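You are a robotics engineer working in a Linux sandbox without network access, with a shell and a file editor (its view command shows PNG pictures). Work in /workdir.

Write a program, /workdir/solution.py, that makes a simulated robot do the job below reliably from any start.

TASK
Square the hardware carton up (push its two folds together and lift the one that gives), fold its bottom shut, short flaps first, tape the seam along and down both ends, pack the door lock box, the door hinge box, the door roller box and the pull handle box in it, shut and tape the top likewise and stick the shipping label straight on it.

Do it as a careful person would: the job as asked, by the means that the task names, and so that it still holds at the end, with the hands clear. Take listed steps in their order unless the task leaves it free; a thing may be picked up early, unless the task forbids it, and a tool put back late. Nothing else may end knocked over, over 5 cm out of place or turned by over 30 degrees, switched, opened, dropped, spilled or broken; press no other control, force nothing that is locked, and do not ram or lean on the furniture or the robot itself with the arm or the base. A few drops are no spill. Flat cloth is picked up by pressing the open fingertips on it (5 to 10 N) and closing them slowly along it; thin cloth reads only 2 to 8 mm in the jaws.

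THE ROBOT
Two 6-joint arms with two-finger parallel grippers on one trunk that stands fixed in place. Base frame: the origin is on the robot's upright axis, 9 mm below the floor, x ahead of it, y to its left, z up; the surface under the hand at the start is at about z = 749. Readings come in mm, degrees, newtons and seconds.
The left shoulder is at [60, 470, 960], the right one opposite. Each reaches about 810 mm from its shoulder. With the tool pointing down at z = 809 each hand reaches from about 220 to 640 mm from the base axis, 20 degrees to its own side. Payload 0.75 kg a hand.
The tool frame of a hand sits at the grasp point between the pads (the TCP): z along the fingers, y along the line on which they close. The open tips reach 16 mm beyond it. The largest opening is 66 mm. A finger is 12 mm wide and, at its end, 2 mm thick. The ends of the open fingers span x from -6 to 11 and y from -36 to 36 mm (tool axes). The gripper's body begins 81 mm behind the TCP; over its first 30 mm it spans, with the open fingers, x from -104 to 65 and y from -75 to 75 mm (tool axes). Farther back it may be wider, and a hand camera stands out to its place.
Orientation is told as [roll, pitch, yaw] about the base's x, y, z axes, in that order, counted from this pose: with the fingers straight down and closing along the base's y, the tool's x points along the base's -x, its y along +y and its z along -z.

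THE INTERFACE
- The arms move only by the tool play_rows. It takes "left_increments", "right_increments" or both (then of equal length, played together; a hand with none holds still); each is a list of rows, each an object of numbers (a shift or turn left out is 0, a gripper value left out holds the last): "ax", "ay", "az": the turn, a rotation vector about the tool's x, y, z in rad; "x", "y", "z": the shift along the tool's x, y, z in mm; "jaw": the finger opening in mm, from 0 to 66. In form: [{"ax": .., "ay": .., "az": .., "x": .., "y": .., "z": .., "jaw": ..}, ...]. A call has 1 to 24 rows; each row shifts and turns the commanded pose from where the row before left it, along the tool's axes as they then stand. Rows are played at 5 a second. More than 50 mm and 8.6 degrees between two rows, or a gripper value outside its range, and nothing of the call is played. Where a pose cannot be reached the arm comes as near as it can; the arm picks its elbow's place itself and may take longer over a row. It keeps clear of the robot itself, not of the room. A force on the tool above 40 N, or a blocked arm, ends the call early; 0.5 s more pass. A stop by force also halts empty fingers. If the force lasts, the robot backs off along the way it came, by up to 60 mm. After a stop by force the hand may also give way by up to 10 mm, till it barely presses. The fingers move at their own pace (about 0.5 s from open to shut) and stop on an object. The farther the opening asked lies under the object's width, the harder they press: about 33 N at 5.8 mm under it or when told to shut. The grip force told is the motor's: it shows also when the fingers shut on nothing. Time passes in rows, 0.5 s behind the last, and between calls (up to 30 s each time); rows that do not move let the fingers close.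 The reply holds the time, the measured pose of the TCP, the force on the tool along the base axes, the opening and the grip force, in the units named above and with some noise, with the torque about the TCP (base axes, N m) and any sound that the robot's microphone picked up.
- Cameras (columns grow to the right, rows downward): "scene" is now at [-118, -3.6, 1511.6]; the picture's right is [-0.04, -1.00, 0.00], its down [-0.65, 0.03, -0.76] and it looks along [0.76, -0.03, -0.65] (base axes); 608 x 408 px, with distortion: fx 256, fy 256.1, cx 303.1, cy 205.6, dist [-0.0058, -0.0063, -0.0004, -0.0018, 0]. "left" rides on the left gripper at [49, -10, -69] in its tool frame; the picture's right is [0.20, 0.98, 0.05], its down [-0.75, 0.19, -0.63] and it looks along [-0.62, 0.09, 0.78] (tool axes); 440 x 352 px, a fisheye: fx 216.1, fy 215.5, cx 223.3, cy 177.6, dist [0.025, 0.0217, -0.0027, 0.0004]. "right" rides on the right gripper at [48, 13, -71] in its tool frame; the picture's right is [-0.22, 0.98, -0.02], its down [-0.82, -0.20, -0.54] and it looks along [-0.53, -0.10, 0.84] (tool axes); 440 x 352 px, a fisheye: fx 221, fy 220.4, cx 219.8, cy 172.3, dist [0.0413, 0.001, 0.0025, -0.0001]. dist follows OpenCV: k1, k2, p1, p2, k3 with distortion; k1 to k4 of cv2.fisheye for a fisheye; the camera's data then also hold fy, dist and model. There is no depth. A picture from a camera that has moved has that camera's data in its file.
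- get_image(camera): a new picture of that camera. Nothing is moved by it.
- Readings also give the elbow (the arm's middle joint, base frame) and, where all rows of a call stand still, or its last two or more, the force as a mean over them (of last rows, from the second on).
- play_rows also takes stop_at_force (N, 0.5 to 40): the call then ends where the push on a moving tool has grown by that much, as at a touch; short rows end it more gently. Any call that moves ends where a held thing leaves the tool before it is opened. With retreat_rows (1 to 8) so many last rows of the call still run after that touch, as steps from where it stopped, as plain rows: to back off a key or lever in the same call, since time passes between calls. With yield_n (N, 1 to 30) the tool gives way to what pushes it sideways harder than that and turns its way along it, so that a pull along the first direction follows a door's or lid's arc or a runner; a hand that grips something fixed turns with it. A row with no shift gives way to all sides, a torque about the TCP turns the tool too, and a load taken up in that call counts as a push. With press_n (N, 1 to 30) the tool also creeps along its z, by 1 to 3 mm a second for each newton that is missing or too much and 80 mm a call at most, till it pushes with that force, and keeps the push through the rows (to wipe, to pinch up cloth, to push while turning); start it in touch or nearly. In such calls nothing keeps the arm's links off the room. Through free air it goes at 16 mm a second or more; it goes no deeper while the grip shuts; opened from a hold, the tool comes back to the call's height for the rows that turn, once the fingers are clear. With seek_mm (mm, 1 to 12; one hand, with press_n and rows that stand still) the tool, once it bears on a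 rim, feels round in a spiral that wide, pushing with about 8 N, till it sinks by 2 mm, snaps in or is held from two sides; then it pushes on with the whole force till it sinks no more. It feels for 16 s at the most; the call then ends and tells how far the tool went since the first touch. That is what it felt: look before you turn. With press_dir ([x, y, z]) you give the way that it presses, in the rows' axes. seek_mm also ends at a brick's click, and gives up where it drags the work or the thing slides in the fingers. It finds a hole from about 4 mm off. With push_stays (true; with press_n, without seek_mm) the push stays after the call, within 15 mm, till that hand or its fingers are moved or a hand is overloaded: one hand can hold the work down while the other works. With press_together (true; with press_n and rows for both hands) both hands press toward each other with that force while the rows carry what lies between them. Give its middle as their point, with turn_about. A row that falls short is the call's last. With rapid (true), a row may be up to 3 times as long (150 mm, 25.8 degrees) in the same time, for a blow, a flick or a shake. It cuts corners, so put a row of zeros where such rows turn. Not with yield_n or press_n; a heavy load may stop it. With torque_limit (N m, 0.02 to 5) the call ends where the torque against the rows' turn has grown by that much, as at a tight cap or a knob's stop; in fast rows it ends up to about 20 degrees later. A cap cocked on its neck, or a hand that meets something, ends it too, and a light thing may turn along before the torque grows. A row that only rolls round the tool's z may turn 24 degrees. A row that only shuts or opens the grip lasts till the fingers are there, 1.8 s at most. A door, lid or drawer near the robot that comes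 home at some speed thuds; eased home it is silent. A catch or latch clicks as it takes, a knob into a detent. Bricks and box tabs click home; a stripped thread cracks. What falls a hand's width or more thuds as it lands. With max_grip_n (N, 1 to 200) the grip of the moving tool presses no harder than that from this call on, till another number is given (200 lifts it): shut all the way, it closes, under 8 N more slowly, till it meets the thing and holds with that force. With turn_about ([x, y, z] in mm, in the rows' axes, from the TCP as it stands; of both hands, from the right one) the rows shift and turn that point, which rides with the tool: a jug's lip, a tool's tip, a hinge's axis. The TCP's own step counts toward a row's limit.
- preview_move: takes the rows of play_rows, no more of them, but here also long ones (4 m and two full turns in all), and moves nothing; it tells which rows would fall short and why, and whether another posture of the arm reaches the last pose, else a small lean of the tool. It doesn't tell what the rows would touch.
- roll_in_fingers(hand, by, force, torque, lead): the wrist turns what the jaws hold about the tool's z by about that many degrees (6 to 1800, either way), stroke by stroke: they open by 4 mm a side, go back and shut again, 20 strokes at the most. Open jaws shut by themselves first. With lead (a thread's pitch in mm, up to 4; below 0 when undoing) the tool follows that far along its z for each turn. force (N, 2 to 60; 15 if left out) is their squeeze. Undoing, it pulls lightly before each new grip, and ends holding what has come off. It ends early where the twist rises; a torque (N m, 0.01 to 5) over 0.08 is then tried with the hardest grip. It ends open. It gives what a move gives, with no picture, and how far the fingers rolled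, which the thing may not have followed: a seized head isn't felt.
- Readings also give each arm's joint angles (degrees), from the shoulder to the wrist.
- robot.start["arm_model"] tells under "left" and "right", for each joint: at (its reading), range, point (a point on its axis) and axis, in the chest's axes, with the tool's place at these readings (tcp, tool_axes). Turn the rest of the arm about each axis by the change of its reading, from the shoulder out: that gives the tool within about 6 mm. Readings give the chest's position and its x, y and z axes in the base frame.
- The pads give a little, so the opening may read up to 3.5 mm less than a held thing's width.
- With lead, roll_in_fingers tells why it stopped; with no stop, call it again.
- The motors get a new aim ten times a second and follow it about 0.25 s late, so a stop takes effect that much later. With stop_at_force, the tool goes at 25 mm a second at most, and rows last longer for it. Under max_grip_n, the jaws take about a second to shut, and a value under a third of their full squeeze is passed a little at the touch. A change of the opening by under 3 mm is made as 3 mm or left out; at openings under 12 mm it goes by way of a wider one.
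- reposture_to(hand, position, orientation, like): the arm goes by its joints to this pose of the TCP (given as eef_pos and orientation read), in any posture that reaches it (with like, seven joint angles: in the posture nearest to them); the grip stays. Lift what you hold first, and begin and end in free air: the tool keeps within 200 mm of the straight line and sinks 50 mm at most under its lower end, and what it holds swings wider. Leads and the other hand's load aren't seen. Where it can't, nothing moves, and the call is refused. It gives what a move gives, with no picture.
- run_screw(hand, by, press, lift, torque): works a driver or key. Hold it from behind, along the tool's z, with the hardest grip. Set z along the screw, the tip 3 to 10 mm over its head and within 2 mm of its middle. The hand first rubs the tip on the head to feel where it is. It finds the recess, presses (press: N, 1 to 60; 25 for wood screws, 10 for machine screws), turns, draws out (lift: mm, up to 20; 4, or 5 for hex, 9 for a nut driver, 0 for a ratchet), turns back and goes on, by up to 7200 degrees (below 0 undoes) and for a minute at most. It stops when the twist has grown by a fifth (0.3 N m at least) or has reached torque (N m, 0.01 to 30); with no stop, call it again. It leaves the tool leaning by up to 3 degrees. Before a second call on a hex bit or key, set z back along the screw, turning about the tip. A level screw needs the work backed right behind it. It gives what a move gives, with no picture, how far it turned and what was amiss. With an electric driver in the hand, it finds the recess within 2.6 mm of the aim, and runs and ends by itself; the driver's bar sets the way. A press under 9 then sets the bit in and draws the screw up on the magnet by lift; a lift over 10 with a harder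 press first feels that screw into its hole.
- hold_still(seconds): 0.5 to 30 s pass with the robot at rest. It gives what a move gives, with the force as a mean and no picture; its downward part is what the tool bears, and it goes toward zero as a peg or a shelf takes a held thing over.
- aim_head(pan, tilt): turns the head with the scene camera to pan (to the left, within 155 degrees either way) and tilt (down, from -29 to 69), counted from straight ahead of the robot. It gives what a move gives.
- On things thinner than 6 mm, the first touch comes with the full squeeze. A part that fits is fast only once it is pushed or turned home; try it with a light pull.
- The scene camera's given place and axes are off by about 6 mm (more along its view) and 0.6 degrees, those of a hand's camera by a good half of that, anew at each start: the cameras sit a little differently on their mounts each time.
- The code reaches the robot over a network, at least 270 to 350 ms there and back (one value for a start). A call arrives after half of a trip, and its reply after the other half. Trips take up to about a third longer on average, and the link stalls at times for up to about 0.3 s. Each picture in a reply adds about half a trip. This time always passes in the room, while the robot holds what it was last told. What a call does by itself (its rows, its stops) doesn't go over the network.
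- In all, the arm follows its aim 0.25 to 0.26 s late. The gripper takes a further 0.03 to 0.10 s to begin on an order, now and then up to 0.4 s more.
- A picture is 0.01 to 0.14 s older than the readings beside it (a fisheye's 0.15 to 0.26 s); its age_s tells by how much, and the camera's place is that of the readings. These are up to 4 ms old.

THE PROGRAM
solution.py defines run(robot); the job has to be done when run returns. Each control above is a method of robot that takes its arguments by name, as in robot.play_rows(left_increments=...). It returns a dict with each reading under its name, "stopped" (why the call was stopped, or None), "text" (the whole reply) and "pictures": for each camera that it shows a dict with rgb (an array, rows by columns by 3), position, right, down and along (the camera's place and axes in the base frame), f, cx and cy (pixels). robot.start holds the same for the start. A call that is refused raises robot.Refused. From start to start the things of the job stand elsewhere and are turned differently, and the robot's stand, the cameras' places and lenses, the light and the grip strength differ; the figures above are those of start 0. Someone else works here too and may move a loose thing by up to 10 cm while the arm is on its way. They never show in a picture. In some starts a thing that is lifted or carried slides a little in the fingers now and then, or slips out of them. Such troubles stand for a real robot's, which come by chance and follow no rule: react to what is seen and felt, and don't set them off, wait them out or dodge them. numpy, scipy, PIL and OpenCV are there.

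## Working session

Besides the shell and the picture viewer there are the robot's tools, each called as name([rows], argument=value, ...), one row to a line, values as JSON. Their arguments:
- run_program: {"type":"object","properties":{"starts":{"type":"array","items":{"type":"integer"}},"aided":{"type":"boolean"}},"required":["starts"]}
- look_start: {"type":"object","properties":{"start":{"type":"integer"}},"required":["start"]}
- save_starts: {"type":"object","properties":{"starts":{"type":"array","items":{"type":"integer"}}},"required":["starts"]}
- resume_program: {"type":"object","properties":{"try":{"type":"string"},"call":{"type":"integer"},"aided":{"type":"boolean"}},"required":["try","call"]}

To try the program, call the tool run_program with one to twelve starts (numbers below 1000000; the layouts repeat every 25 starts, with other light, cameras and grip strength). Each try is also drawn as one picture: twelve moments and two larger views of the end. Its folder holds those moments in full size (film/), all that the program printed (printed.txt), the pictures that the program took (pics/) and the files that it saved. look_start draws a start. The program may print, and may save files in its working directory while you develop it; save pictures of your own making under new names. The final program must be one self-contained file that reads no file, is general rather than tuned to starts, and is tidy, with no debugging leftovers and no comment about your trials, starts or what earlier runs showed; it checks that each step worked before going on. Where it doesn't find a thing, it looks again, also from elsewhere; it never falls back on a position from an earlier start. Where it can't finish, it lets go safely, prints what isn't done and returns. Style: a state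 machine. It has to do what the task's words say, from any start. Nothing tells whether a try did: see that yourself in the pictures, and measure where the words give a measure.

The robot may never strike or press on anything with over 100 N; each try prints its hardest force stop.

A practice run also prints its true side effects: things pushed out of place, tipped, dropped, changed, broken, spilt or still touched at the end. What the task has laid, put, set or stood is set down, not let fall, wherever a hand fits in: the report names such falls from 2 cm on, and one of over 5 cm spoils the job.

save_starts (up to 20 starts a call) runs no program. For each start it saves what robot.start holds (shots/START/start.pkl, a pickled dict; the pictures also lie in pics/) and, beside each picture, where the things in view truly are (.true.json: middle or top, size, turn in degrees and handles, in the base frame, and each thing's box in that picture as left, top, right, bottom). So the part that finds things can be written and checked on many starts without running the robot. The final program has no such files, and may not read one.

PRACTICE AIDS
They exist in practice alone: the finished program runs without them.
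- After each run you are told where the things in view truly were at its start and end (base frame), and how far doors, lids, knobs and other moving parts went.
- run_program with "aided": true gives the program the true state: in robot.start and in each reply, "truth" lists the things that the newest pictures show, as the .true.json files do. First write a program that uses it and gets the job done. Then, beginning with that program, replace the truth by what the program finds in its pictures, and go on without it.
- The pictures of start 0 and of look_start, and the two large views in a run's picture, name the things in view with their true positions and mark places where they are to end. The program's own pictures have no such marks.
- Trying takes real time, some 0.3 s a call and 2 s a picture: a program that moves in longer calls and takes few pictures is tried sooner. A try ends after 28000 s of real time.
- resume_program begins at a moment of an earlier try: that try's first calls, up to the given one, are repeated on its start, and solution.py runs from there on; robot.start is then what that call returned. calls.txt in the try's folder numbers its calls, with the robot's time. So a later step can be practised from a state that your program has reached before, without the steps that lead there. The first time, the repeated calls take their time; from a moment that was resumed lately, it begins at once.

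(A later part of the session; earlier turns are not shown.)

View /workdir/v/a.png

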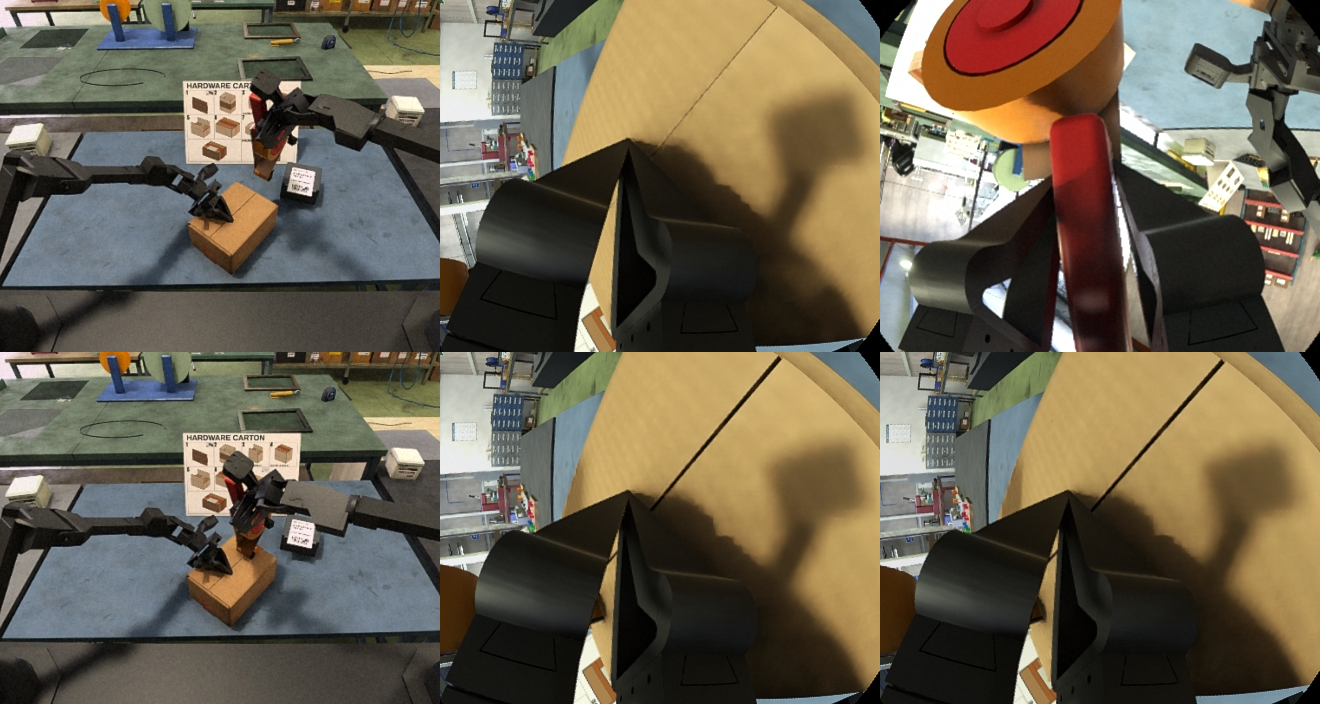

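```bash
cd /workdir && wc -l src/* && cat src/g_job.py
```

```text
  159 src/a_geometry.py
  155 src/b_arm.py
   98 src/c_camera.py
   54 src/d_scene.py
  147 src/e_body.py
  196 src/f_paths.py
  426 src/g_job.py
  108 src/z_harness.py
 1343 total


# --------------------------------------------------------------------------------------------------------- job

CALIBRATION_POSTURES = (
    (0, -30, 120, -16, 60, 29), (-50, -14, 110, 3, 54, 14), (-58, 0, 120, 49, 48, -62), (-39, 19, 89, 2, 67, 71),
    (-25, 17, 85, 2, 58, 154), (-15, 27, 73, 0, 70, 65), (7, 18, 86, -41, 78, 97), (0, 0, 110, -4, 75, 22),
    (-29, 14, 74, 0, 87, -89), (-32, 4, 112, -20, 32, -118), (-35, 12, 110, -75, -35, -35), (-26, -7, 83, 0, 84, -36))
REST_POSTURE = (12, -25, 105, 0, 85, 12)
GRIP_DEPTH = 14                             # of the fingertips below the top of a box that is packed
TAIL = 50                                   # length of the tape on each end wall
WORK_PLACE = Spot(vec(385, -5, 0), -38)     # where both hands reach all round the carton


class Job:
    """The state machine. Each state is a method that returns the next one, or raises a Setback."""

    def __init__(self, robot):
        self.body, self.scene = Body(robot), Scene()
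        self.state = "calibrate"
        self.end = "bottom"
        self.squaring_place = self.hold = None
        self.overbend = 135
        self.packed = []

    def run(self):
        while self.state:
            self.step()

    def step(self):
        self.state = getattr(self, self.state)()

    # ---- helpers

    def take_posture(self, posture):
        body = self.body
        body.swing({hand: body.between(hand, [vec(*posture) * vec(arm.side, 1, 1, arm.side, 1, arm.side)])
                    for hand, arm in body.arms.items()}, dict.fromkeys(HANDS, 0))

    def travel(self, *stages, carried=(), skip=()):
        """Takes the hands of the first stage to its beginning, in postures that suit all the stages."""
        paths = {hand: [aim for stage in stages for aim in stage.get(hand, [])] for hand in stages[0]}
        self.body.travel(paths, self.scene.obstacles(*skip), carried)

    def rest(self, *hands):
        self.travel({hand: [Aim(vec(340, 440 * SIDES[hand], 1000), TOOL_DOWN)] for hand in hands})

    def watch(self, point, hands=HANDS, **options):
        """Pictures of a point from the head and from the given hands."""
        self.travel({hand: [watching(point, heading_of(point - self.body.arms[hand].shoulder), **options)] for hand in hands})
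        return self.body.look(SCENE, *hands)

    def margin(self, paths, blocks):
        """How far paths keep from the joints' limits (degrees) and from obstacles (mm), whichever is less."""
        least = math.inf
        for hand, aims in paths.items():
            aims = [aim for aim in aims if aim]
            least = min(least, clearance(np.vstack([hand_points(aim, aim.jaw) for aim in aims]), blocks))
            if least > -20:
                least = min(least, self.body.arms[hand].best_ease(aims))
        return least

    def work_place(self, height):
        return Spot(WORK_PLACE.p + (self.scene.bench + height) * UP, WORK_PLACE.yaw)

    def watch_carton(self, hands=HANDS):
        return self.scene.find_carton(self.watch(self.scene.carton.p, hands))

    # ---- getting ready

    def calibrate(self):
        body, views = self.body, []
        body.call("aim_head", pan=0, tilt=45)
        for hand in HANDS:
            body.anchor(hand)
        for posture in (*CALIBRATION_POSTURES, REST_POSTURE):
            self.take_posture(posture)
            views += body.look(*HANDS)
        views += body.look(SCENE)
        if calibrate(views, body.arms, body.mounts) < 800:
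            raise Setback("the pictures do not fit together")
        self.scene.survey(views)
        return "plan_squaring"

    def way_of_flat(self, goal):
        flat = self.scene.flat
        return [flat_block(Spot(flat.p + (goal.p - flat.p) * t, flat.yaw + wrap(goal.yaw - flat.yaw) * t))
                for t in np.linspace(0, 1, 5)]

    def needed_room(self, goal):
        """The parts of the bench that the carton and the hands pass over."""
        return [*self.way_of_flat(goal)[1:], Block(Spot(goal.at(10, 0, 0), goal.yaw), 490, 270, 50),
                Block(Spot(goal.at(-52, -160, 0), goal.yaw), 90, 130, 50), Block(self.work_place(0), 370, 340, 50)]

    def in_the_way(self, goal):
        room = self.needed_room(goal)
        return [name for name, box in self.scene.boxes.items() if clearance(box.footprint(), room) < 5]

    def plan_squaring(self):
        scene, fixed = self.scene, [*self.scene.fixtures(), self.scene.gun_block()]

        def effort(goal):
            return (norm(goal.p - scene.flat.p) / 2 + abs(wrap(goal.yaw - scene.flat.yaw)) + abs(goal.p[1]) / 2
                    + 80 * len(self.in_the_way(goal)))

        def margin(goal):
            gaps = [clearance(block.footprint(), fixed) for block in self.way_of_flat(goal)]
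            take, bend, _ = squaring(goal, 140)
            room = min(gaps[-1] - 5, min(gaps) - min(gaps[0], 12) + 12)
            return room - 10 if room < 0 else self.margin({LEFT: take[LEFT], RIGHT: take[RIGHT] + bend[RIGHT]}, fixed)

        goals = [Spot(vec(x, y, scene.bench), yaw) for x in range(415, 515, 15) for y in range(-60, 170, 20)
                 for yaw in range(-118, -80, 7)]
        self.squaring_place = first_good(sorted(goals, key=effort), margin, 8)
        return "make_room"

    def make_room(self):
        names = self.in_the_way(self.squaring_place)
        if not names:
            return "slide_flat"
        name = max(names, key=lambda other: self.scene.boxes[other].spot.p[1])
        self.park(name, self.needed_room(self.squaring_place))
        return "make_room"

    # ---- boxes

    def plan_grip(self, name, hands, tilts, depth):
        """The hand and the tool axes for taking a box, as upright as reach and room allow."""
        box, others = self.scene.boxes[name], self.scene.obstacles(name, "bench")
        grips = []
        for hand, tilt in itertools.product(hands, tilts):
            outward = heading_of(box.spot.p - self.body.arms[hand].shoulder)
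            along = pointing(outward, 90 - tilt)[:, 2]
            for turn in (0, 180):
                across = level(outward + wrap(box.spot.yaw - outward, 180) + turn + 90)
                camera_side = unit(np.cross(across, along))
                grips.append((hand, np.c_[camera_side, np.cross(along, camera_side), along]))

        def margin(grip):
            return self.margin({grip[0]: [gripping(box, grip[1], depth, box.width + 8, back) for back in (60, 0)]}, others)

        grip = first_good(grips, margin, 3)
        return (*grip, margin(grip))

    def take_box(self, name, hand, R, depth):
        """Lifts a box off the bench. Returns False if it has to be planned anew, since the box lies elsewhere."""
        body, box = self.body, self.scene.boxes[name]
        jaw = min(OPEN, box.width + 16)
        self.travel({hand: [gripping(box, R, depth, OPEN, 75), gripping(box, R, depth, jaw)]})
        seen = self.scene.find_box(name, body.look(SCENE, hand))
        if seen.spot.apart(box.spot, 50) > 15:
            return False
        R = about_z(wrap(seen.spot.yaw - box.spot.yaw, 180)) @ R
        grip = gripping(seen, R, depth, jaw, speed=60)
        body.move({hand: [gripping(seen, R, depth, jaw, 35), grip, grip.but(rows=2), grip.but(jaw=0, rows=6)]}, max_grip_n=22)
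        body.arms[hand].load = 3.5, vec(0, 0, TIP)
        body.move({hand: [grip.shifted(25 * UP, jaw=0, speed=40), grip.shifted(70 * UP - 10 * R[:, 2], jaw=0)]})
        if abs(body.gap(hand) - box.width) > 8:
            raise Setback(f"the {name} is not between the fingers")
        return True

    def park(self, name, keep_clear):
        """Sets a box down where it is out of the way and easy for the left hand to take."""
        body, scene = self.body, self.scene
        depth = scene.boxes[name].height * 0.55
        hand, R, _ = self.plan_grip(name, HANDS, (0, 8, 16, 24, 30, 36), depth)
        box, others = scene.boxes[name], scene.obstacles(name, "bench")
        # Between the pads the box keeps its tilt about the line on which they close, and no other.
        tilt = math.degrees(math.asin(R[2, 0]))

        def path(place):
            R = pointing(place.spot.yaw, 90 + tilt)
            down = gripping(place, R, depth + 1, 0, speed=40)
            return [gripping(place, R, depth - 70, 0), gripping(place, R, depth - 12, 0), down,
                    down.but(jaw=box.width + 8, rows=3), gripping(place, R, depth, box.width + 8, 70)]

        def cost(place):
            outline = place._replace(width=place.width + 30).footprint()
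            return (norm(place.spot.p[:2] - (440, 340)) / 8 - min(clearance(outline, others), 40)
                    + 300 * (clearance(outline, others) < 10) + 100 * (clearance(outline, keep_clear) < 10))

        places = sorted((box._replace(spot=Spot(vec(x, y, scene.bench), yaw)) for x in range(330, 611, 35)
                         for y in range(250, 461, 35) for yaw in (0, -45, -90, 45)), key=cost)
        if hand == RIGHT:
            places = [box._replace(spot=Spot(scene.flat.at(x, y, FLAT_HEIGHT), 55)) for x in (-120, -80, -40) for y in (-60, 0)]
        aims = path(first_good(places, lambda place: self.margin({hand: path(place)}, others), 3))
        if self.take_box(name, hand, R, depth):
            self.travel({hand: aims}, carried=held_corners(box, depth), skip=[name])
            body.move({hand: aims[:2]})
            body.arms[hand].load = None
            body.move({hand: aims[2:]})
            scene.boxes[name] = box._replace(spot=Spot(aims[2].p + TIP * aims[2].R[:, 2] - (box.height - depth - 1) * UP,
                                                       heading_of(aims[2].R[:, 1]) - 90))
            scene.find_box(name, body.look(SCENE, hand))

    # ---- squaring up

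    def slide_flat(self):
        goal = self.squaring_place
        flat = self.scene.find_flat(self.watch(self.scene.flat.p, pitch=55))
        turn = wrap(goal.yaw - flat.yaw)
        if norm(goal.p - flat.p) < 12 and abs(turn) < 4:
            return "square"
        part = 35 / max(35, abs(turn))
        paths = sliding(flat, Spot(flat.p + (goal.p - flat.p) * part, flat.yaw + turn * part))
        self.travel(paths)
        self.body.move(paths)
        return "slide_flat"

    def square(self):
        body, scene = self.body, self.scene
        take, bend, leave = squaring(scene.flat, self.overbend)
        self.travel(take, bend, leave)
        body.move(take, 80)
        body.move(bend)
        body.wait(8)
        body.move(leave)
        scene.tube = scene.on_bench(scene.flat, -WIDTH / 2)
        return "stand_up"

    def stand_up(self):
        body, scene = self.body, self.scene
        tube, goal = scene.find_tube(self.watch(scene.tube.at(0, 0, WIDTH / 2))), self.work_place(OPEN_END)
        take, carry, leave = max((standing_up(tube, goal, slant, swing) for slant in (10, 20, 32) for swing in (-20, 0, 20)),
                                 key=lambda stages: self.margin({LEFT: sum(stages, [])}, scene.fixtures()))
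        self.rest(RIGHT)
        self.travel({LEFT: take + carry})
        body.move({LEFT: take}, max_grip_n=200)
        if body.gap(LEFT) < 0.7:
            raise Setback("the flap is not between the fingers")
        body.move({LEFT: carry})
        body.move({LEFT: leave})
        scene.carton, scene.rise = goal, OPEN_END
        return "true_up"

    def true_up(self):
        """Pushed a little past square, the creases spring back to where they were set."""
        carton, goal, skew = self.watch_carton(), self.work_place(OPEN_END), self.scene.skew
        if skew > -30.5 and carton.apart(goal) < 135:
            return "fold_short_flaps"
        paths = together([at_folds(carton, skew, out=60, up=30), at_folds(carton, skew, out=30), at_folds(carton, skew, speed=40),
                          at_folds(carton, skew, 1.5), at_folds(goal, 10, 2.5, rows=10, speed=40), at_folds(goal, 10, 2.5, rows=4),
                          at_folds(goal, 0, rows=5), at_folds(goal, 0, out=40, speed=50), at_folds(goal, 0, out=60, up=30)])
        self.travel(paths)
        self.body.move(paths)
        return "true_up"

    # ---- shutting and taping

    def fold_short_flaps(self):
        body, carton = self.body, self.watch_carton()
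        most = {LEFT: 100 if self.packed else 124, RIGHT: 124}
        paths = {hand: [on_short_flap(carton, hand, 0, 30, 45), on_short_flap(carton, hand, 0, 18).but(speed=100),
                        *(on_short_flap(carton, hand, min(angle, most[hand])) for angle in range(0, 121, 15)),
                        on_short_flap(carton, hand, most[hand], effort=1.5 if most[hand] > 120 else 1)] for hand in HANDS}
        self.travel(paths)
        body.move(paths, 50)
        body.wait(8)
        paths = {hand: [on_short_flap(carton, hand, min(110, most[hand]), effort=0.5),
                        on_short_flap(carton, hand, 95, effort=0.3)] for hand in HANDS}
        paths[RIGHT] += [on_short_flap(carton, RIGHT, 70, 0, 15, 0), on_short_flap(carton, RIGHT, 0, 0, 60, 0)]
        body.move(paths, 80)
        return "fold_long_flaps"

    def raise_long_flap(self, carton, hand):
        steps = [at_long_flaps(carton, 1, -35, away=25, up=40), at_long_flaps(carton, 1, -35, away=15, up=10),
                 *(at_long_flaps(carton, 1, angle, force) for angle, force in ((-25, 0), (-10, 3), (9, 4))),
                 at_long_flaps(carton, 1, 9, 4, rows=10), at_long_flaps(carton, 1, -5), at_long_flaps(carton, 1, -5, away=25, up=20)]
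        path = {hand: [step[hand] for step in steps]}
        self.travel(path)
        self.body.move(path, 50)

    def begin_long_flap(self, carton, hand):
        if self.packed:
            self.raise_long_flap(carton, hand)
        path = {hand: [over_long_flap(carton, hand, 0, up=25, beyond=-25), over_long_flap(carton, hand, 0, up=12).but(speed=100),
                       *(over_long_flap(carton, hand, angle, 7, push=(0, 1)) for angle in (3, 15, 30, 45))]}
        rest = [over_long_flap(carton, hand, angle, force) for angle, force in ((60, 6), (75, 6), (90, 12))]
        self.travel(path, {hand: rest})
        self.body.move(path, 40)
        return rest

    def fold_long_flaps(self):
        body, scene = self.body, self.scene
        carton = self.watch_carton([RIGHT])
        rest = self.begin_long_flap(carton, RIGHT)
        body.move({LEFT: [body.aim(LEFT).shifted(120 * UP - 70 * carton.x, speed=120)], RIGHT: [None, *rest]}, 40)
        body.move({RIGHT: [over_long_flap(carton, RIGHT, 75), over_long_flap(carton, RIGHT, 55),
                           over_long_flap(carton, RIGHT, 48, up=12), on_top(carton, RIGHT, 25, -30, up=60),
                           on_top(carton, RIGHT, 25, -27, 5), on_top(carton, RIGHT, 25, -27, 12, rows=3)]}, 60)
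        first, carton = carton, self.watch_carton([LEFT])
        body.move({LEFT: self.begin_long_flap(carton, LEFT)}, 40)
        body.move({LEFT: [over_long_flap(carton, LEFT, 90, 14)],
                   RIGHT: [on_top(first, RIGHT, 25, -27, rows=3), on_top(first, RIGHT, 25, -27, up=20),
                           on_top(first, RIGHT, 45, -80, up=70, speed=150)]}, 40)
        scene.rise = SHUT_END
        self.watch_carton([RIGHT])
        return "take_gun"

    def gun_path(self, gun):
        grip = Spot(gun.world(GUN_GRIP), gun.yaw)
        paths = (raising_gun(Spot(grip.turned(turn).world(-GUN_GRIP), gun.yaw + turn), steepness)
                 for turn in (0, 5, -5, 10, -10) for steepness in (50, SWIVEL))
        return first_good(paths, lambda aims: self.margin({RIGHT: [*aims, aims[-1].shifted(40 * UP)]}, self.scene.fixtures()), 2)

    def take_gun(self):
        body, scene = self.body, self.scene
        gun = scene.gun
        path = self.gun_path(gun)
        self.travel({RIGHT: [path[0].shifted(110 * UP, jaw=OPEN), *path]})
        if scene.find_gun(body.look(SCENE, RIGHT)).apart(gun) > 20:
            return "take_gun"
        grip, *rise = self.gun_path(scene.gun)
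        self.travel({RIGHT: [grip.shifted(90 * UP, jaw=50), grip, *rise]})
        body.move({RIGHT: [grip.shifted(40 * UP, jaw=50), grip.but(jaw=50, speed=60), grip.but(rows=7)]}, max_grip_n=10)
        if not 17 < body.gap(RIGHT) < 28:
            raise Setback("the tape gun's handle is not between the fingers")
        body.move({RIGHT: rise}, 70)
        body.move({RIGHT: [rise[-1].but(rows=3)]}, max_grip_n=200)
        self.hold = GUN_HOLD
        body.arms[RIGHT].load = GUN_WEIGHT, self.hold.p + self.hold.R @ GUN_MASS_CENTRE
        body.move({RIGHT: [rise[-1].shifted(40 * UP)]}, 70)
        return "tape"

    def tape(self):
        body, scene = self.body, self.scene
        carton, edge = scene.carton, (LENGTH + CARD) / 2
        pressing = body.aim(LEFT)

        def roll(*where, **how):
            return rolling(carton, self.hold, *where, **how)

        def stages():
            first = [roll(-edge, -50, -90, 20, away=25), roll(-edge, TAIL, -90, 8, away=20, speed=80), roll(-edge, TAIL, -90, 6),
                     roll(-edge, TAIL, -90, 6, 3, rows=4), roll(-edge, 8, -90, 8, 3, lift=2),
                     roll(-edge, -12, -90, 12, 1, lift=3), roll(6 - edge, -3, 0, 15, lift=2, rows=3),
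                     roll(16 - edge, 0, 0, 15, rows=2), roll(22 - edge, 0, 0, 15, 5, rows=2), roll(-55, 0, 0, 20, 7)]
            rest = [roll(edge - 4, 0, 0, 44, 4), roll(edge, 0, 45, 47, 3, rows=3), roll(edge, 0, 90, 49, 1.5, lift=-2, rows=3),
                    roll(edge, 10, 90, 51, 2.5), roll(edge, TAIL - 6, 90, 54, 2.5)]
            cut = [roll(edge, TAIL, 90, 36, 2), roll(edge, TAIL, 90, 28, away=30), roll(edge, -30, 90, 0, away=40),
                   roll(edge, -90, 90, -10, away=20)]
            return first, rest, cut

        first, rest, cut = stages()
        self.travel({RIGHT: [*first, *rest, *cut]}, carried=self.hold.outline(), skip=["gun"])
        self.hold = scene.find_hold(body.look(SCENE, *HANDS), body.pose(RIGHT), self.hold)
        first, rest, cut = stages()
        body.move({RIGHT: first[:2]})
        body.move({RIGHT: first[2:4], LEFT: [None, pressing.but(force=2 * carton.x - 14 * UP)]}, 30)
        body.move({RIGHT: first[4:8]}, 30)
        body.move({RIGHT: first[8:], LEFT: [None, pressing.but(force=-14 * UP)]}, 30)
        body.move({LEFT: [pressing.but(rows=2), pressing.shifted(15 * UP), on_top(carton, LEFT, 0, -55, up=15),
                          on_top(carton, LEFT, 0, -55, 12, rows=4)]}, 60)
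        body.move({RIGHT: rest[:1]}, 40)
        body.move({RIGHT: rest[1:3], LEFT: [None, on_top(carton, LEFT, 0, -55, 14, push=2)]}, 30)
        body.move({RIGHT: rest[3:]}, 30)
        body.move({RIGHT: cut}, 70)
        body.move({LEFT: [on_top(carton, LEFT, 0, -55, rows=2), on_top(carton, LEFT, 0, -70, up=60)]})
        return "put_gun_back"

    def put_gun_back(self):
        body, scene = self.body, self.scene
        top, *sink = self.gun_path(scene.gun)[::-1]
        self.travel({RIGHT: [top.shifted(40 * UP), top, *sink]}, carried=self.hold.outline(), skip=["gun"])
        body.move({RIGHT: [top.shifted(15 * UP), top.but(speed=30)]})
        body.arms[RIGHT].load = self.hold = None
        body.move({RIGHT: [top.but(rows=3), *sink]}, 70, max_grip_n=10)
        body.move({RIGHT: [sink[-1].but(jaw=50, rows=4), sink[-1].shifted(110 * UP, jaw=OPEN)]}, max_grip_n=200)
        scene.find_gun(body.look(SCENE, RIGHT))
        return "check_tape"

    def check_tape(self):
        carton = self.scene.carton
        self.travel({LEFT: [watching(carton.at(-100, 0, 30), carton.yaw, 260, 30)], RIGHT: [watching(carton.at(100, 0, 30), carton.yaw + 130, 260, 30)]})
        self.body.look(SCENE, *HANDS)
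        return "stick_label" if self.packed else "turn_over"

    # ---- packing

    def turn_over(self):
        body, scene = self.body, self.scene
        carton, high, goal = self.watch_carton(), self.work_place(185), self.work_place(SHUT_END)
        take = together([clasping(carton, out=50), clasping(carton, out=12), clasping(carton, speed=30), clasping(carton, 4, rows=4)])
        turn = together([clasping(Spot(carton.p + 30 * UP, carton.yaw), 4), *(clasping(high, 4, roll=roll) for roll in range(0, 181, 20)),
                         clasping(Spot(goal.p + 20 * UP, goal.yaw), 4, roll=180), clasping(goal, 3, 0, 180, 20, speed=25)])
        leave = together([clasping(goal, 0, 0, 180, 22, rows=4), clasping(goal, 0, 35, 180, 32)])
        self.travel(take, turn, leave)
        body.move(take)
        body.move(turn, 70)
        body.move(leave, 60)
        scene.carton, scene.rise = goal, OPEN_END
        return "spread_flaps"

    def spread_flaps(self):
        """The hand is as wide as the carton, so the long flaps are bent outward."""
        carton = self.watch_carton()
        bend = together([at_long_flaps(carton, -1, 0, away=22, up=60), at_long_flaps(carton, -1, 0, away=18, speed=80),
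                         *(at_long_flaps(carton, -1, -angle, min(5, angle / 5)) for angle in range(0, 51, 10))])
        leave = together([at_long_flaps(carton, -1, -30), at_long_flaps(carton, -1, -18), at_long_flaps(carton, -1, -18, up=50)])
        self.travel(bend, leave)
        self.body.move(bend, 50)
        self.body.wait(4)
        self.body.move(leave, 60)
        self.watch_carton()
        self.rest(RIGHT)
        return "pack"

    def pack(self):
        body, scene = self.body, self.scene
        name = next(name for name in STACKS if name not in self.packed)
        _, R, margin = self.plan_grip(name, [LEFT], [0], GRIP_DEPTH)
        if margin < 0:
            self.park(name, [])
        elif self.take_box(name, LEFT, R, GRIP_DEPTH):
            box, (lateral, below) = scene.boxes[name], STACKS[name]
            *path, down = lowering(scene.carton, box, lateral, scene.boxes[below].height if below else 0, GRIP_DEPTH)
            self.travel({LEFT: [*path, down]}, carried=held_corners(box, GRIP_DEPTH), skip=[name])
            body.move({LEFT: path}, 90)
            body.arms[LEFT].load = None
            body.move({LEFT: [down.but(rows=4)]})
            jaw = body.gap(LEFT) + 9
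            body.move({LEFT: [down.but(jaw=jaw, rows=4), down.shifted(-30 * down.R[:, 2], jaw=jaw, speed=50),
                              *(aim.but(jaw=jaw) for aim in path[1::-1])]})
            scene.find_box(name, body.look(SCENE, LEFT))
            self.packed.append(name)
        return "pack" if len(self.packed) < len(STACKS) else "fold_short_flaps"
```

```bash
cd /workdir && cat src/a_geometry.py src/b_arm.py
```

```text
"""Squares up a carton, tapes its bottom, packs four boxes, tapes the top and labels it.

The robot first calibrates its joints and cameras from its own pictures. Things are then found by fitting their
outlines to the pictures, and a state machine (class Job) does the work step by step, checking each step.
Units are mm, degrees and newtons, in the base frame.
"""
import itertools
import math
from collections import namedtuple

import cv2
import numpy as np
from scipy.spatial.distance import cdist
from scipy.spatial.transform import Rotation

LEFT, RIGHT, SCENE = "left", "right", "scene"
HANDS = (LEFT, RIGHT)


# ---------------------------------------------------------------------------------------------------- geometry

def vec(*values):
    return np.array(values, float)


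UP = vec(0, 0, 1)
TOOL_DOWN = np.diag([-1.0, 1.0, -1.0])


def cos(angle):
    return math.cos(math.radians(angle))


def sin(angle):
    return math.sin(math.radians(angle))


def atan2(y, x):
    return math.degrees(math.atan2(y, x))


def wrap(angle, period=360):
    return (angle + period / 2) % period - period / 2


def norm(v):
    return float(np.linalg.norm(v))


def unit(v):
    return np.asarray(v, float) / norm(v)


def level(heading):
    return vec(cos(heading), sin(heading), 0)


def heading_of(v):
    return atan2(v[1], v[0])


def about_x(angle):
    c, s = cos(angle), sin(angle)
    return np.array([[1, 0, 0], [0, c, -s], [0, s, c]])


def about_y(angle):
    c, s = cos(angle), sin(angle)
    return np.array([[c, 0, s], [0, 1, 0], [-s, 0, c]])


def about_z(angle):
    c, s = cos(angle), sin(angle)
    return np.array([[c, -s, 0], [s, c, 0], [0, 0, 1]])


def from_rotvec(degrees):
    return cv2.Rodrigues(np.radians(degrees))[0]


def to_rotvec(R):
    return Rotation.from_matrix(R).as_rotvec(degrees=True)


def pointing(heading, pitch, roll=0):
    """Tool axes for fingers that point along `heading`, `pitch` below level. At roll 0 the camera is underneath."""
    return about_z(heading) @ about_y(pitch - 90) @ TOOL_DOWN @ about_z(roll)


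class Aim(namedtuple("Aim", "p R jaw force speed rows", defaults=(None, None, None, 1))):
    """A pose for the tool, with the opening and the force that the hand is to exert there."""

    def shifted(self, shift, **changes):
        return self._replace(p=self.p + shift, **{"force": None, "speed": None, "rows": 1, **changes})

    def but(self, **changes):
        return self._replace(**changes)


def blend(a, b, t):
    return a[0] + (b[0] - a[0]) * t, a[1] @ from_rotvec(to_rotvec(a[1].T @ b[1]) * t)


class Spot(namedtuple("Spot", "p yaw")):
    """An upright frame: a point and a heading."""

    @property
    def x(self):
        return level(self.yaw)

    @property
    def y(self):
        return level(self.yaw + 90)

    def turned(self, angle):
        return Spot(self.p, self.yaw + angle)

    def at(self, x, y, z):
        return self.world(vec(x, y, z))

    def world(self, points):
        return self.p + np.asarray(points, float) @ about_z(self.yaw).T

    def local(self, points):
        return (points - self.p) @ about_z(self.yaw)

    def apart(self, other, radius=100):
        """How far a thing of this radius moves, at most, between the two spots."""
        return norm(self.p - other.p) + radius * abs(math.radians(wrap(self.yaw - other.yaw, 180)))


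class Block(namedtuple("Block", "spot length width height")):
    """An obstacle that stands on its spot."""

    def distance(self, points):
        local = self.spot.local(points)
        beyond = np.c_[abs(local[:, :2]), local[:, 2]] - (self.length / 2, self.width / 2, self.height)
        return np.linalg.norm(np.maximum(beyond, 0), axis=1) + np.minimum(beyond.max(1), 0)

    def footprint(self, step=20):
        sides = (np.linspace(-size / 2, size / 2, int(size / step) + 2) for size in (self.length, self.width))
        return self.spot.world([(x, y, 0) for x, y in itertools.product(*sides)])


def clearance(points, blocks):
    return min((block.distance(points).min() for block in blocks), default=math.inf)



def first_good(choices, merit, enough):
    """The first choice that is good enough, or else the best."""
    best, best_merit = None, -math.inf
    for choice in choices:
        value = merit(choice)
        if value >= enough:
            return choice
        if value > best_merit:
            best, best_merit = choice, value
    return best

# -------------------------------------------------------------------------------------------------------- arms

ELBOW = vec(59.55, 0, 300)
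FOREARM, WRIST_TO_TCP, TIP = 300.0, 199.75, 16.0
JOINT_LOW = vec(-175, -104, 24, -175, -105, -175)
JOINT_HIGH = vec(175, 70, 170, 175, 126, 175)
STIFFNESS = np.radians([43, 265, 227, 78, 37, 10.4])    # N m per degree
SAG = vec(0, 0.1, 0.11, 0.45, 0.22, 0)                  # degrees per N m of the arm's own weight
LAG = vec(0.24, 0.58, 0.5, 0.18, 0.15, 0.32)            # degrees by which friction holds a joint back
OPEN = 66


class Setback(Exception):
    """A step did not go as planned."""


def hand_points(pose, jaw=OPEN):
    """Points on the outside of the fingers, the gripper's rail, its cameras and the wrist."""
    fingers = [(x * wide, y * (jaw / 2 + thick), z) for x in (-1, 1) for y in (-1, 1)
               for wide, thick, z in ((6, 2, 16), (14, 15, -20), (24, 29, -55))]
    rail = itertools.product((-20, 20), (-75, -38, 0, 38, 75), (-81, -103))
    housing = itertools.product((-104, -65), (-22, 22), (-102, -140))
    rest = [(65, -22, -80), (65, 22, -80), (30, 0, -140), (30, 0, -200), (-30, 0, -200), (0, 35, -200), (0, -35, -200)]
    return pose[0] + np.array([*fingers, *rail, *housing, *rest]) @ pose[1].T


def tip_at(point, R, jaw=0, force=None, **more):
    """The aim that puts the middle of the fingertips at a point."""
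    return Aim(point - TIP * R[:, 2], R, jaw, force, **more)


def pad_at(point, R, facing, jaw, force=None, **more):
    """The aim that puts the tip of the pad which looks along `facing` at a point."""
    return tip_at(point + np.sign(R[:, 1] @ facing) * jaw / 2 * R[:, 1], R, jaw, force, **more)


class Arm:
    """One arm: its kinematics, the errors of its joint readings, and what it was last told."""

    def __init__(self, name):
        self.name = name
        self.side = 1 if name == LEFT else -1
        self.shoulder = vec(60, 470 * self.side, 960)
        self.signs = vec(-self.side, 1, 1, -self.side, 1, -self.side)
        self.offsets, self.shift = np.zeros(6), np.zeros(3)
        self.load = None                # weight of the held thing and its centre in the tool frame
        self.jaw = OPEN
        self.q = self.sent = self.wrench = self.trend = None

    def links(self, q):
        waist = about_z(q[0])
        upper = waist @ about_y(q[1])
        fore = upper @ about_y(q[2])
        rolled = fore @ about_z(q[3])
        bent = rolled @ about_y(q[4])
        elbow = self.shoulder + upper @ ELBOW
        return waist, upper, fore, rolled, bent, bent @ about_z(q[5]), elbow, elbow + FOREARM * fore[:, 2]

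    def forward(self, q):
        *_, tool, _, wrist = self.links(q)
        return wrist + WRIST_TO_TCP * tool[:, 2], tool

    def inverse(self, p, R):
        wrist = p - WRIST_TO_TCP * R[:, 2] - self.shoulder
        upper, crook = norm(ELBOW), atan2(ELBOW[0], ELBOW[2])
        cos_bend = (wrist @ wrist - upper ** 2 - FOREARM ** 2) / (2 * upper * FOREARM)
        if abs(cos_bend) > 0.998:
            return []
        bend = math.degrees(math.acos(cos_bend))
        lean = atan2(norm(wrist[:2]), wrist[2]) - atan2(FOREARM * sin(bend), upper + FOREARM * cos_bend)
        arm = vec(heading_of(wrist), lean - crook, bend + crook)
        M = (about_z(arm[0]) @ about_y(lean + bend)).T @ R
        roll, pitch, twist = heading_of(M[:, 2]), atan2(norm(M[:2, 2]), M[2, 2]), atan2(M[2, 1], -M[2, 0])
        return [wrap(vec(*arm, roll, pitch, twist)), wrap(vec(*arm, roll + 180, -pitch, twist + 180))]

    @staticmethod
    def nearest(postures, near):
        return min((near + wrap(q - near) for q in postures), key=lambda q: abs(q - near).sum(), default=None)

    def set_offsets(self, offsets):
        """The readings are trimmed so that the joints' errors leave the tool in place at the arm's home pose."""
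        home = self.shoulder + (340, 0, -60)
        self.offsets = offsets
        self.shift = home - self.forward(self.inverse(home, TOOL_DOWN)[0] + offsets)[0]

    def pose(self, q):
        """Where the tool truly is at these joint readings."""
        p, R = self.forward(q + self.offsets)
        return Aim(p + self.shift, R)

    def postures(self, pose):
        return [q - self.offsets for q in self.inverse(pose[0] - self.shift, pose[1])]

    def ease(self, aims, q):
        """The least distance, in degrees, from joint limits and from a straight wrist along a path begun at q."""
        least = math.inf
        for a, b in zip([aims[0], *aims], aims):
            count = 1 + int(max(norm(a.p - b.p) / 50, norm(a.R - b.R) / 0.3))
            for i in range(count):
                q = self.nearest(self.postures(b if i + 1 == count else blend(a, b, (i + 1) / count)), q)
                if q is None:
                    return -99.0
                least = min(least, (q - JOINT_LOW).min(), (JOINT_HIGH - q).min(), abs(q[4]) - 6)
        return least

    def best_ease(self, aims):
        return max((self.ease(aims, q) for q in self.postures(aims[0])), default=-99.0)

    def line(self, q, aim, count):
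        """So many postures that take the tool straight from q to the aim."""
        start, way = self.pose(q), [q]
        for i in range(count):
            way.append(self.nearest(self.postures(blend(start, aim, (i + 1) / count)), way[-1]))
            if way[-1] is None:
                raise Setback(f"the {self.name} hand cannot reach {np.round(aim.p)}")
        return way[1:]

    def rows_needed(self, q, aim, speed):
        start = self.pose(q)
        return math.ceil(max(aim.rows, 5 * norm(aim.p - start.p) / (aim.speed or speed), norm(to_rotvec(start.R.T @ aim.R)) / 7.2,
                             4 * abs(np.diff([q, *self.line(q, aim, 4)], axis=0)).max() / 12) - 0.01)

    def statics(self, q):
        """The tool's Jacobian (per m and radian), and the torques of the arm's own weight."""
        waist, upper, fore, rolled, bent, tool, elbow, wrist = self.links(q)
        axes = np.array([UP, waist[:, 1], waist[:, 1], fore[:, 2], rolled[:, 1], tool[:, 2]])
        pivots = np.array([self.shoulder, self.shoulder, elbow, wrist, wrist, wrist])
        masses = ((0.799, self.shoulder + upper @ (20.7, 0, 226.5)), (0.793, elbow + fore @ (0, 0, 105.7)),
                  (0.322, elbow + rolled @ (0, 6.8, 251.3)), (0.415, wrist + bent @ (-10.6, 0, 46.7)),
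                  (0.846, wrist + tool @ (-18.2, 0, 110)))
        torques = np.zeros(6)
        for joints, (mass, centre) in enumerate(masses, 2):
            lever = (centre - pivots[:joints]) / 1000
            torques[:joints] += 9.81 * mass * (axes[:joints, 1] * lever[:, 0] - axes[:joints, 0] * lever[:, 1])
        return np.r_[np.cross(axes, (wrist + WRIST_TO_TCP * tool[:, 2] - pivots) / 1000).T, axes.T], torques

    def row_to(self, q, wrench, jaw):
        """The next row. It aims beyond q by as much as the soft joints give to weight, friction and the wrench."""
        self.trend = np.clip(self.trend + (q - self.q) * 4, -1, 1)
        self.q, self.wrench = q, wrench
        if self.load:
            weight, centre = self.load
            wrench = wrench + weight * np.r_[UP, np.cross(self.pose(q).R @ centre / 1000, UP)]
        jacobian, torques = self.statics(q + self.offsets)
        p, R = self.forward(q - SAG * torques + LAG * self.trend + jacobian.T @ wrench / STIFFNESS)
        sent_p, sent_R = self.sent
        shift, turn = sent_R.T @ (p - sent_p), to_rotvec(sent_R.T @ R)
        shift, turn = shift / max(1, norm(shift) / 49.5), turn / max(1, norm(turn) / 8.5)
        self.sent = sent_p + sent_R @ shift, sent_R @ from_rotvec(turn)
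        row = dict(zip(("x", "y", "z", "ax", "ay", "az"), np.r_[shift, np.radians(turn)].tolist()))
        if jaw is not None:
            self.jaw = row["jaw"] = float(jaw)
        return row
```

```bash
cd /workdir && cat src/d_scene.py src/e_body.py
```

```text
# ------------------------------------------------------------------------------------------------------ things

LENGTH, WIDTH, FLAP, CARD = 213.6, 153.6, 76.0, 3.6     # between the middles of the carton's walls
SHORT_HINGE, LONG_HINGE = 47.0, 50.5                    # from the middle of the walls to the flaps' creases
SHUT_END, OPEN_END = LONG_HINGE + CARD / 2, LONG_HINGE + FLAP
FLAT_HEIGHT = 9.0
BOXES = {"door hinge box": (86, 50, 30), "door lock box": (112, 52, 36),
         "door roller box": (74, 46, 38), "pull handle box": (104, 42, 28)}
# The boxes go in in this order, in two stacks: how far off the seam, and on which box.
STACKS = {"door hinge box": (-36, None), "door lock box": (36, None),
          "pull handle box": (36, "door lock box"), "door roller box": (-36, "door hinge box")}
STACK_X = -30
# The gun's frame sits in its roller: x toward the nose, y toward the blade, z along the roller.
ROLLER_RADIUS, GUN_THICKNESS, GUN_WEIGHT = 12.5, 58.0, 4.3
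GUN_MIDDLE, GUN_GRIP, GUN_MASS_CENTRE = vec(-141, 50, 0), vec(-185, 33, -13), vec(-116, 50, 0)
LABEL_LENGTH, LABEL_WIDTH = 114.0, 76.0


class Scene:
    """Where the things are."""

    def __init__(self):
        self.bench = None
        self.boxes = {}
        self.flat = self.tube = self.carton = self.gun = self.label = self.leaflet = None

    def on_bench(self, spot, x=0, y=0):
        return Spot(vec(*spot.at(x, y, 0)[:2], self.bench), spot.yaw)

    def fixtures(self):
        """What has to stay where it is."""
        return [Block(Spot(vec(0, 0, 0), 0), 360, 1400, 833), self.leaflet,
                Block(self.on_bench(self.label, 14), 146, 124, 77)]

    def gun_block(self):
        return Block(self.on_bench(self.gun, *GUN_MIDDLE[:2]), 310, 128, GUN_THICKNESS)

    def carton_block(self):
        if self.carton:
            return Block(self.on_bench(self.carton), LENGTH + 10, WIDTH + 10, self.carton.p[2] - self.bench + self.rise)
        if self.tube:
            return Block(self.on_bench(self.tube), LENGTH + 30, 2 * OPEN_END, WIDTH + CARD)
        return flat_block(self.flat)

    def obstacles(self, *skip):
        things = {"bench": Block(Spot(vec(0, 0, 0), 0), 4000, 4000, self.bench), "gun": self.gun_block(),
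                  "carton": self.carton_block(), **self.boxes}
        return self.fixtures() + [block for name, block in things.items() if name not in skip]


def flat_block(flat):
    return Block(flat, LENGTH + WIDTH, 2 * OPEN_END, FLAT_HEIGHT)

# ------------------------------------------------------------------------------------------------------ motion

class Body:
    """The robot's arms and cameras, in true coordinates."""

    def __init__(self, robot):
        self.robot = robot
        self.readings = dict(robot.start)
        self.heard = ""
        self.arms = {hand: Arm(hand) for hand in HANDS}
        self.mounts = {camera: np.zeros(6) for camera in (*HANDS, SCENE)}
        for hand in HANDS:
            self.restart(hand)

    def call(self, control, **arguments):
        try:
            reply = getattr(self.robot, control)(**arguments)
        except self.robot.Refused as refusal:
            raise Setback(f"{control} was refused: {refusal}") from refusal
        self.readings.update(reply)
        self.heard += " ".join(line for line in reply["text"].splitlines() if "heard" in line)
        return reply

    def joints(self, hand):
        arm = self.arms[hand]
        coarse = np.delete(self.readings[f"{hand}_joint angles"], 2) * arm.signs
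        R = Rotation.from_euler("xyz", self.readings[f"{hand}_orientation"], degrees=True).as_matrix() @ TOOL_DOWN
        fine = arm.nearest(arm.inverse(vec(*self.readings[f"{hand}_eef_pos"]), R), coarse)
        return coarse if fine is None else fine

    def restart(self, hand):
        """After a stop the robot commands the pose that it measures."""
        arm = self.arms[hand]
        arm.q = self.joints(hand)
        arm.sent, arm.wrench, arm.trend = arm.forward(arm.q), np.zeros(6), np.zeros(6)

    def anchor(self, hand):
        """Rows are relative. In free air, this makes the robot's command equal to the one reckoned here."""
        arm = self.arms[hand]
        orientation = Rotation.from_matrix(arm.sent[1] @ TOOL_DOWN).as_euler("xyz", degrees=True)
        self.call("reposture_to", hand=hand, position=arm.sent[0].tolist(), orientation=orientation.tolist(),
                  like=np.insert(arm.q * arm.signs, 2, 0).tolist())

    def pose(self, hand):
        return self.arms[hand].pose(self.joints(hand))

    def aim(self, hand):
        return self.arms[hand].pose(self.arms[hand].q)

    def tip(self, hand):
        pose = self.pose(hand)
        return pose.p + TIP * pose.R[:, 2]

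    def gap(self, hand):
        return self.readings[f"{hand}_finger_gap"]

    def wait(self, seconds):
        self.call("hold_still", seconds=seconds)

    def look(self, *cameras):
        views = []
        for camera in cameras:
            picture = self.call("get_image", camera=camera)["pictures"][camera]
            rides_on = (self.arms[camera], self.joints(camera)) if camera in HANDS else ()
            views.append(View(camera, picture, *rides_on))
            views[-1].place(self.mounts[camera])
        return views

    def play(self, tracks, **options):
        """Plays one list of (joints, wrench, opening) a hand, a row each."""
        count = max(map(len, tracks.values()))
        tracks = {hand: track + track[-1:] * (count - len(track)) for hand, track in tracks.items()}
        for first in range(0, count, 24):
            rows = {f"{hand}_increments": [self.arms[hand].row_to(*step) for step in track[first:first + 24]]
                    for hand, track in tracks.items()}
            stopped = self.call("play_rows", **rows, **options)["stopped"]
            if stopped:
                for hand in tracks:
                    self.restart(hand)
                raise Setback(stopped)

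    def move(self, paths, speed=120, **options):
        """Takes each hand through its aims along straight lines, in step with the other. None waits a step."""
        tracks = {hand: [(self.arms[hand].q, self.arms[hand].wrench, None)] for hand in paths}
        for aims in itertools.zip_longest(*paths.values()):
            legs = {hand: aim for hand, aim in zip(paths, aims) if aim}
            count = max(self.arms[hand].rows_needed(tracks[hand][-1][0], aim, speed) for hand, aim in legs.items())
            for hand, track in tracks.items():
                if hand not in legs:
                    track += track[-1:] * count
                    continue
                (q, wrench, _), aim = track[-1], legs[hand]
                goal = np.zeros(6) if aim.force is None else np.r_[aim.force, 0, 0, 0][:6]
                track += zip(self.arms[hand].line(q, aim, count), np.linspace(wrench, goal, count + 1)[1:], [aim.jaw] * count)
        self.play({hand: track[1:] for hand, track in tracks.items()}, **options)

    def between(self, hand, postures):
        """Postures a row apart that lead, joint by joint, from the present one through these."""
        arm, way = self.arms[hand], []
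        for a, b in zip([arm.q, *postures], postures):
            poses = [arm.forward(q) for q in np.linspace(a, b, 7)]
            pace = max(max(norm(u[0] - v[0]) / 40, norm(to_rotvec(u[1].T @ v[1])) / 7.6) for u, v in zip(poses, poses[1:]))
            way += list(np.linspace(a, b, math.ceil(max(6 * pace, abs(b - a).max() / 12, 0.5)) + 1)[1:])
        return way

    def swing(self, ways, jaws=None):
        self.play({hand: [(q, np.zeros(6), (jaws or {}).get(hand)) for q in way] for hand, way in ways.items()})

    def route(self, hand, aims, blocks, carried):
        """A clear way to the first aim, ending in the posture that suits the aims after it."""
        arm, other = self.arms[hand], self.arms[HANDS[hand == LEFT]]
        goal = max(arm.postures(aims[0]), default=None, key=lambda q: min(arm.ease(aims, q), 9) - abs(q - arm.q).max() / 90)
        if goal is None or arm.ease(aims, goal) < -12:
            raise Setback(f"the {hand} hand cannot work at {np.round(aims[0].p)}")
        other_hand = hand_points(other.pose(other.q), other.jaw)

        def room(q):
            pose = arm.pose(q)
            points = np.vstack([hand_points(pose, max(arm.jaw, aims[0].jaw or 0)), *(pose.p + pose.R @ c for c in carried)])
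            return min(clearance(points, blocks), cdist(points, other_hand).min() - 20)

        def raised(q, lift, back):
            pose = arm.pose(q)
            return arm.nearest(arm.postures(pose.shifted(lift * UP - back * level(q[0]))), q)

        needed = min(20, room(arm.q) - 3, room(goal) - 3)
        best_room, best_way = -math.inf, None
        for lift, back in ((0, 0), (50, 10), (100, 30), (60, 100), (170, 60), (150, 150), (250, 120)):
            stops = [raised(q, lift + max(0, arm.pose(r).p[2] - arm.pose(q).p[2]) / 2, back) if lift else None
                     for q, r in ((arm.q, goal), (goal, arm.q))]
            way = self.between(hand, [np.clip(q, JOINT_LOW, JOINT_HIGH) for q in stops if q is not None] + [goal])
            least = min(map(room, way))
            if least > best_room:
                best_room, best_way = least, way
            if least >= needed:
                break
        if best_room < min(0, needed - 10):
            raise Setback(f"the {hand} hand has no clear way to {np.round(aims[0].p)}")
        return best_way

    def travel(self, paths, blocks, carried=()):
        """Takes each hand through free air to the beginning of its path. `carried` are points in the tool frame."""
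        paths = {hand: [aim for aim in aims if aim] for hand, aims in paths.items()}
        self.swing({hand: self.route(hand, aims, blocks, carried) for hand, aims in paths.items()},
                   {hand: aims[0].jaw for hand, aims in paths.items()})
```

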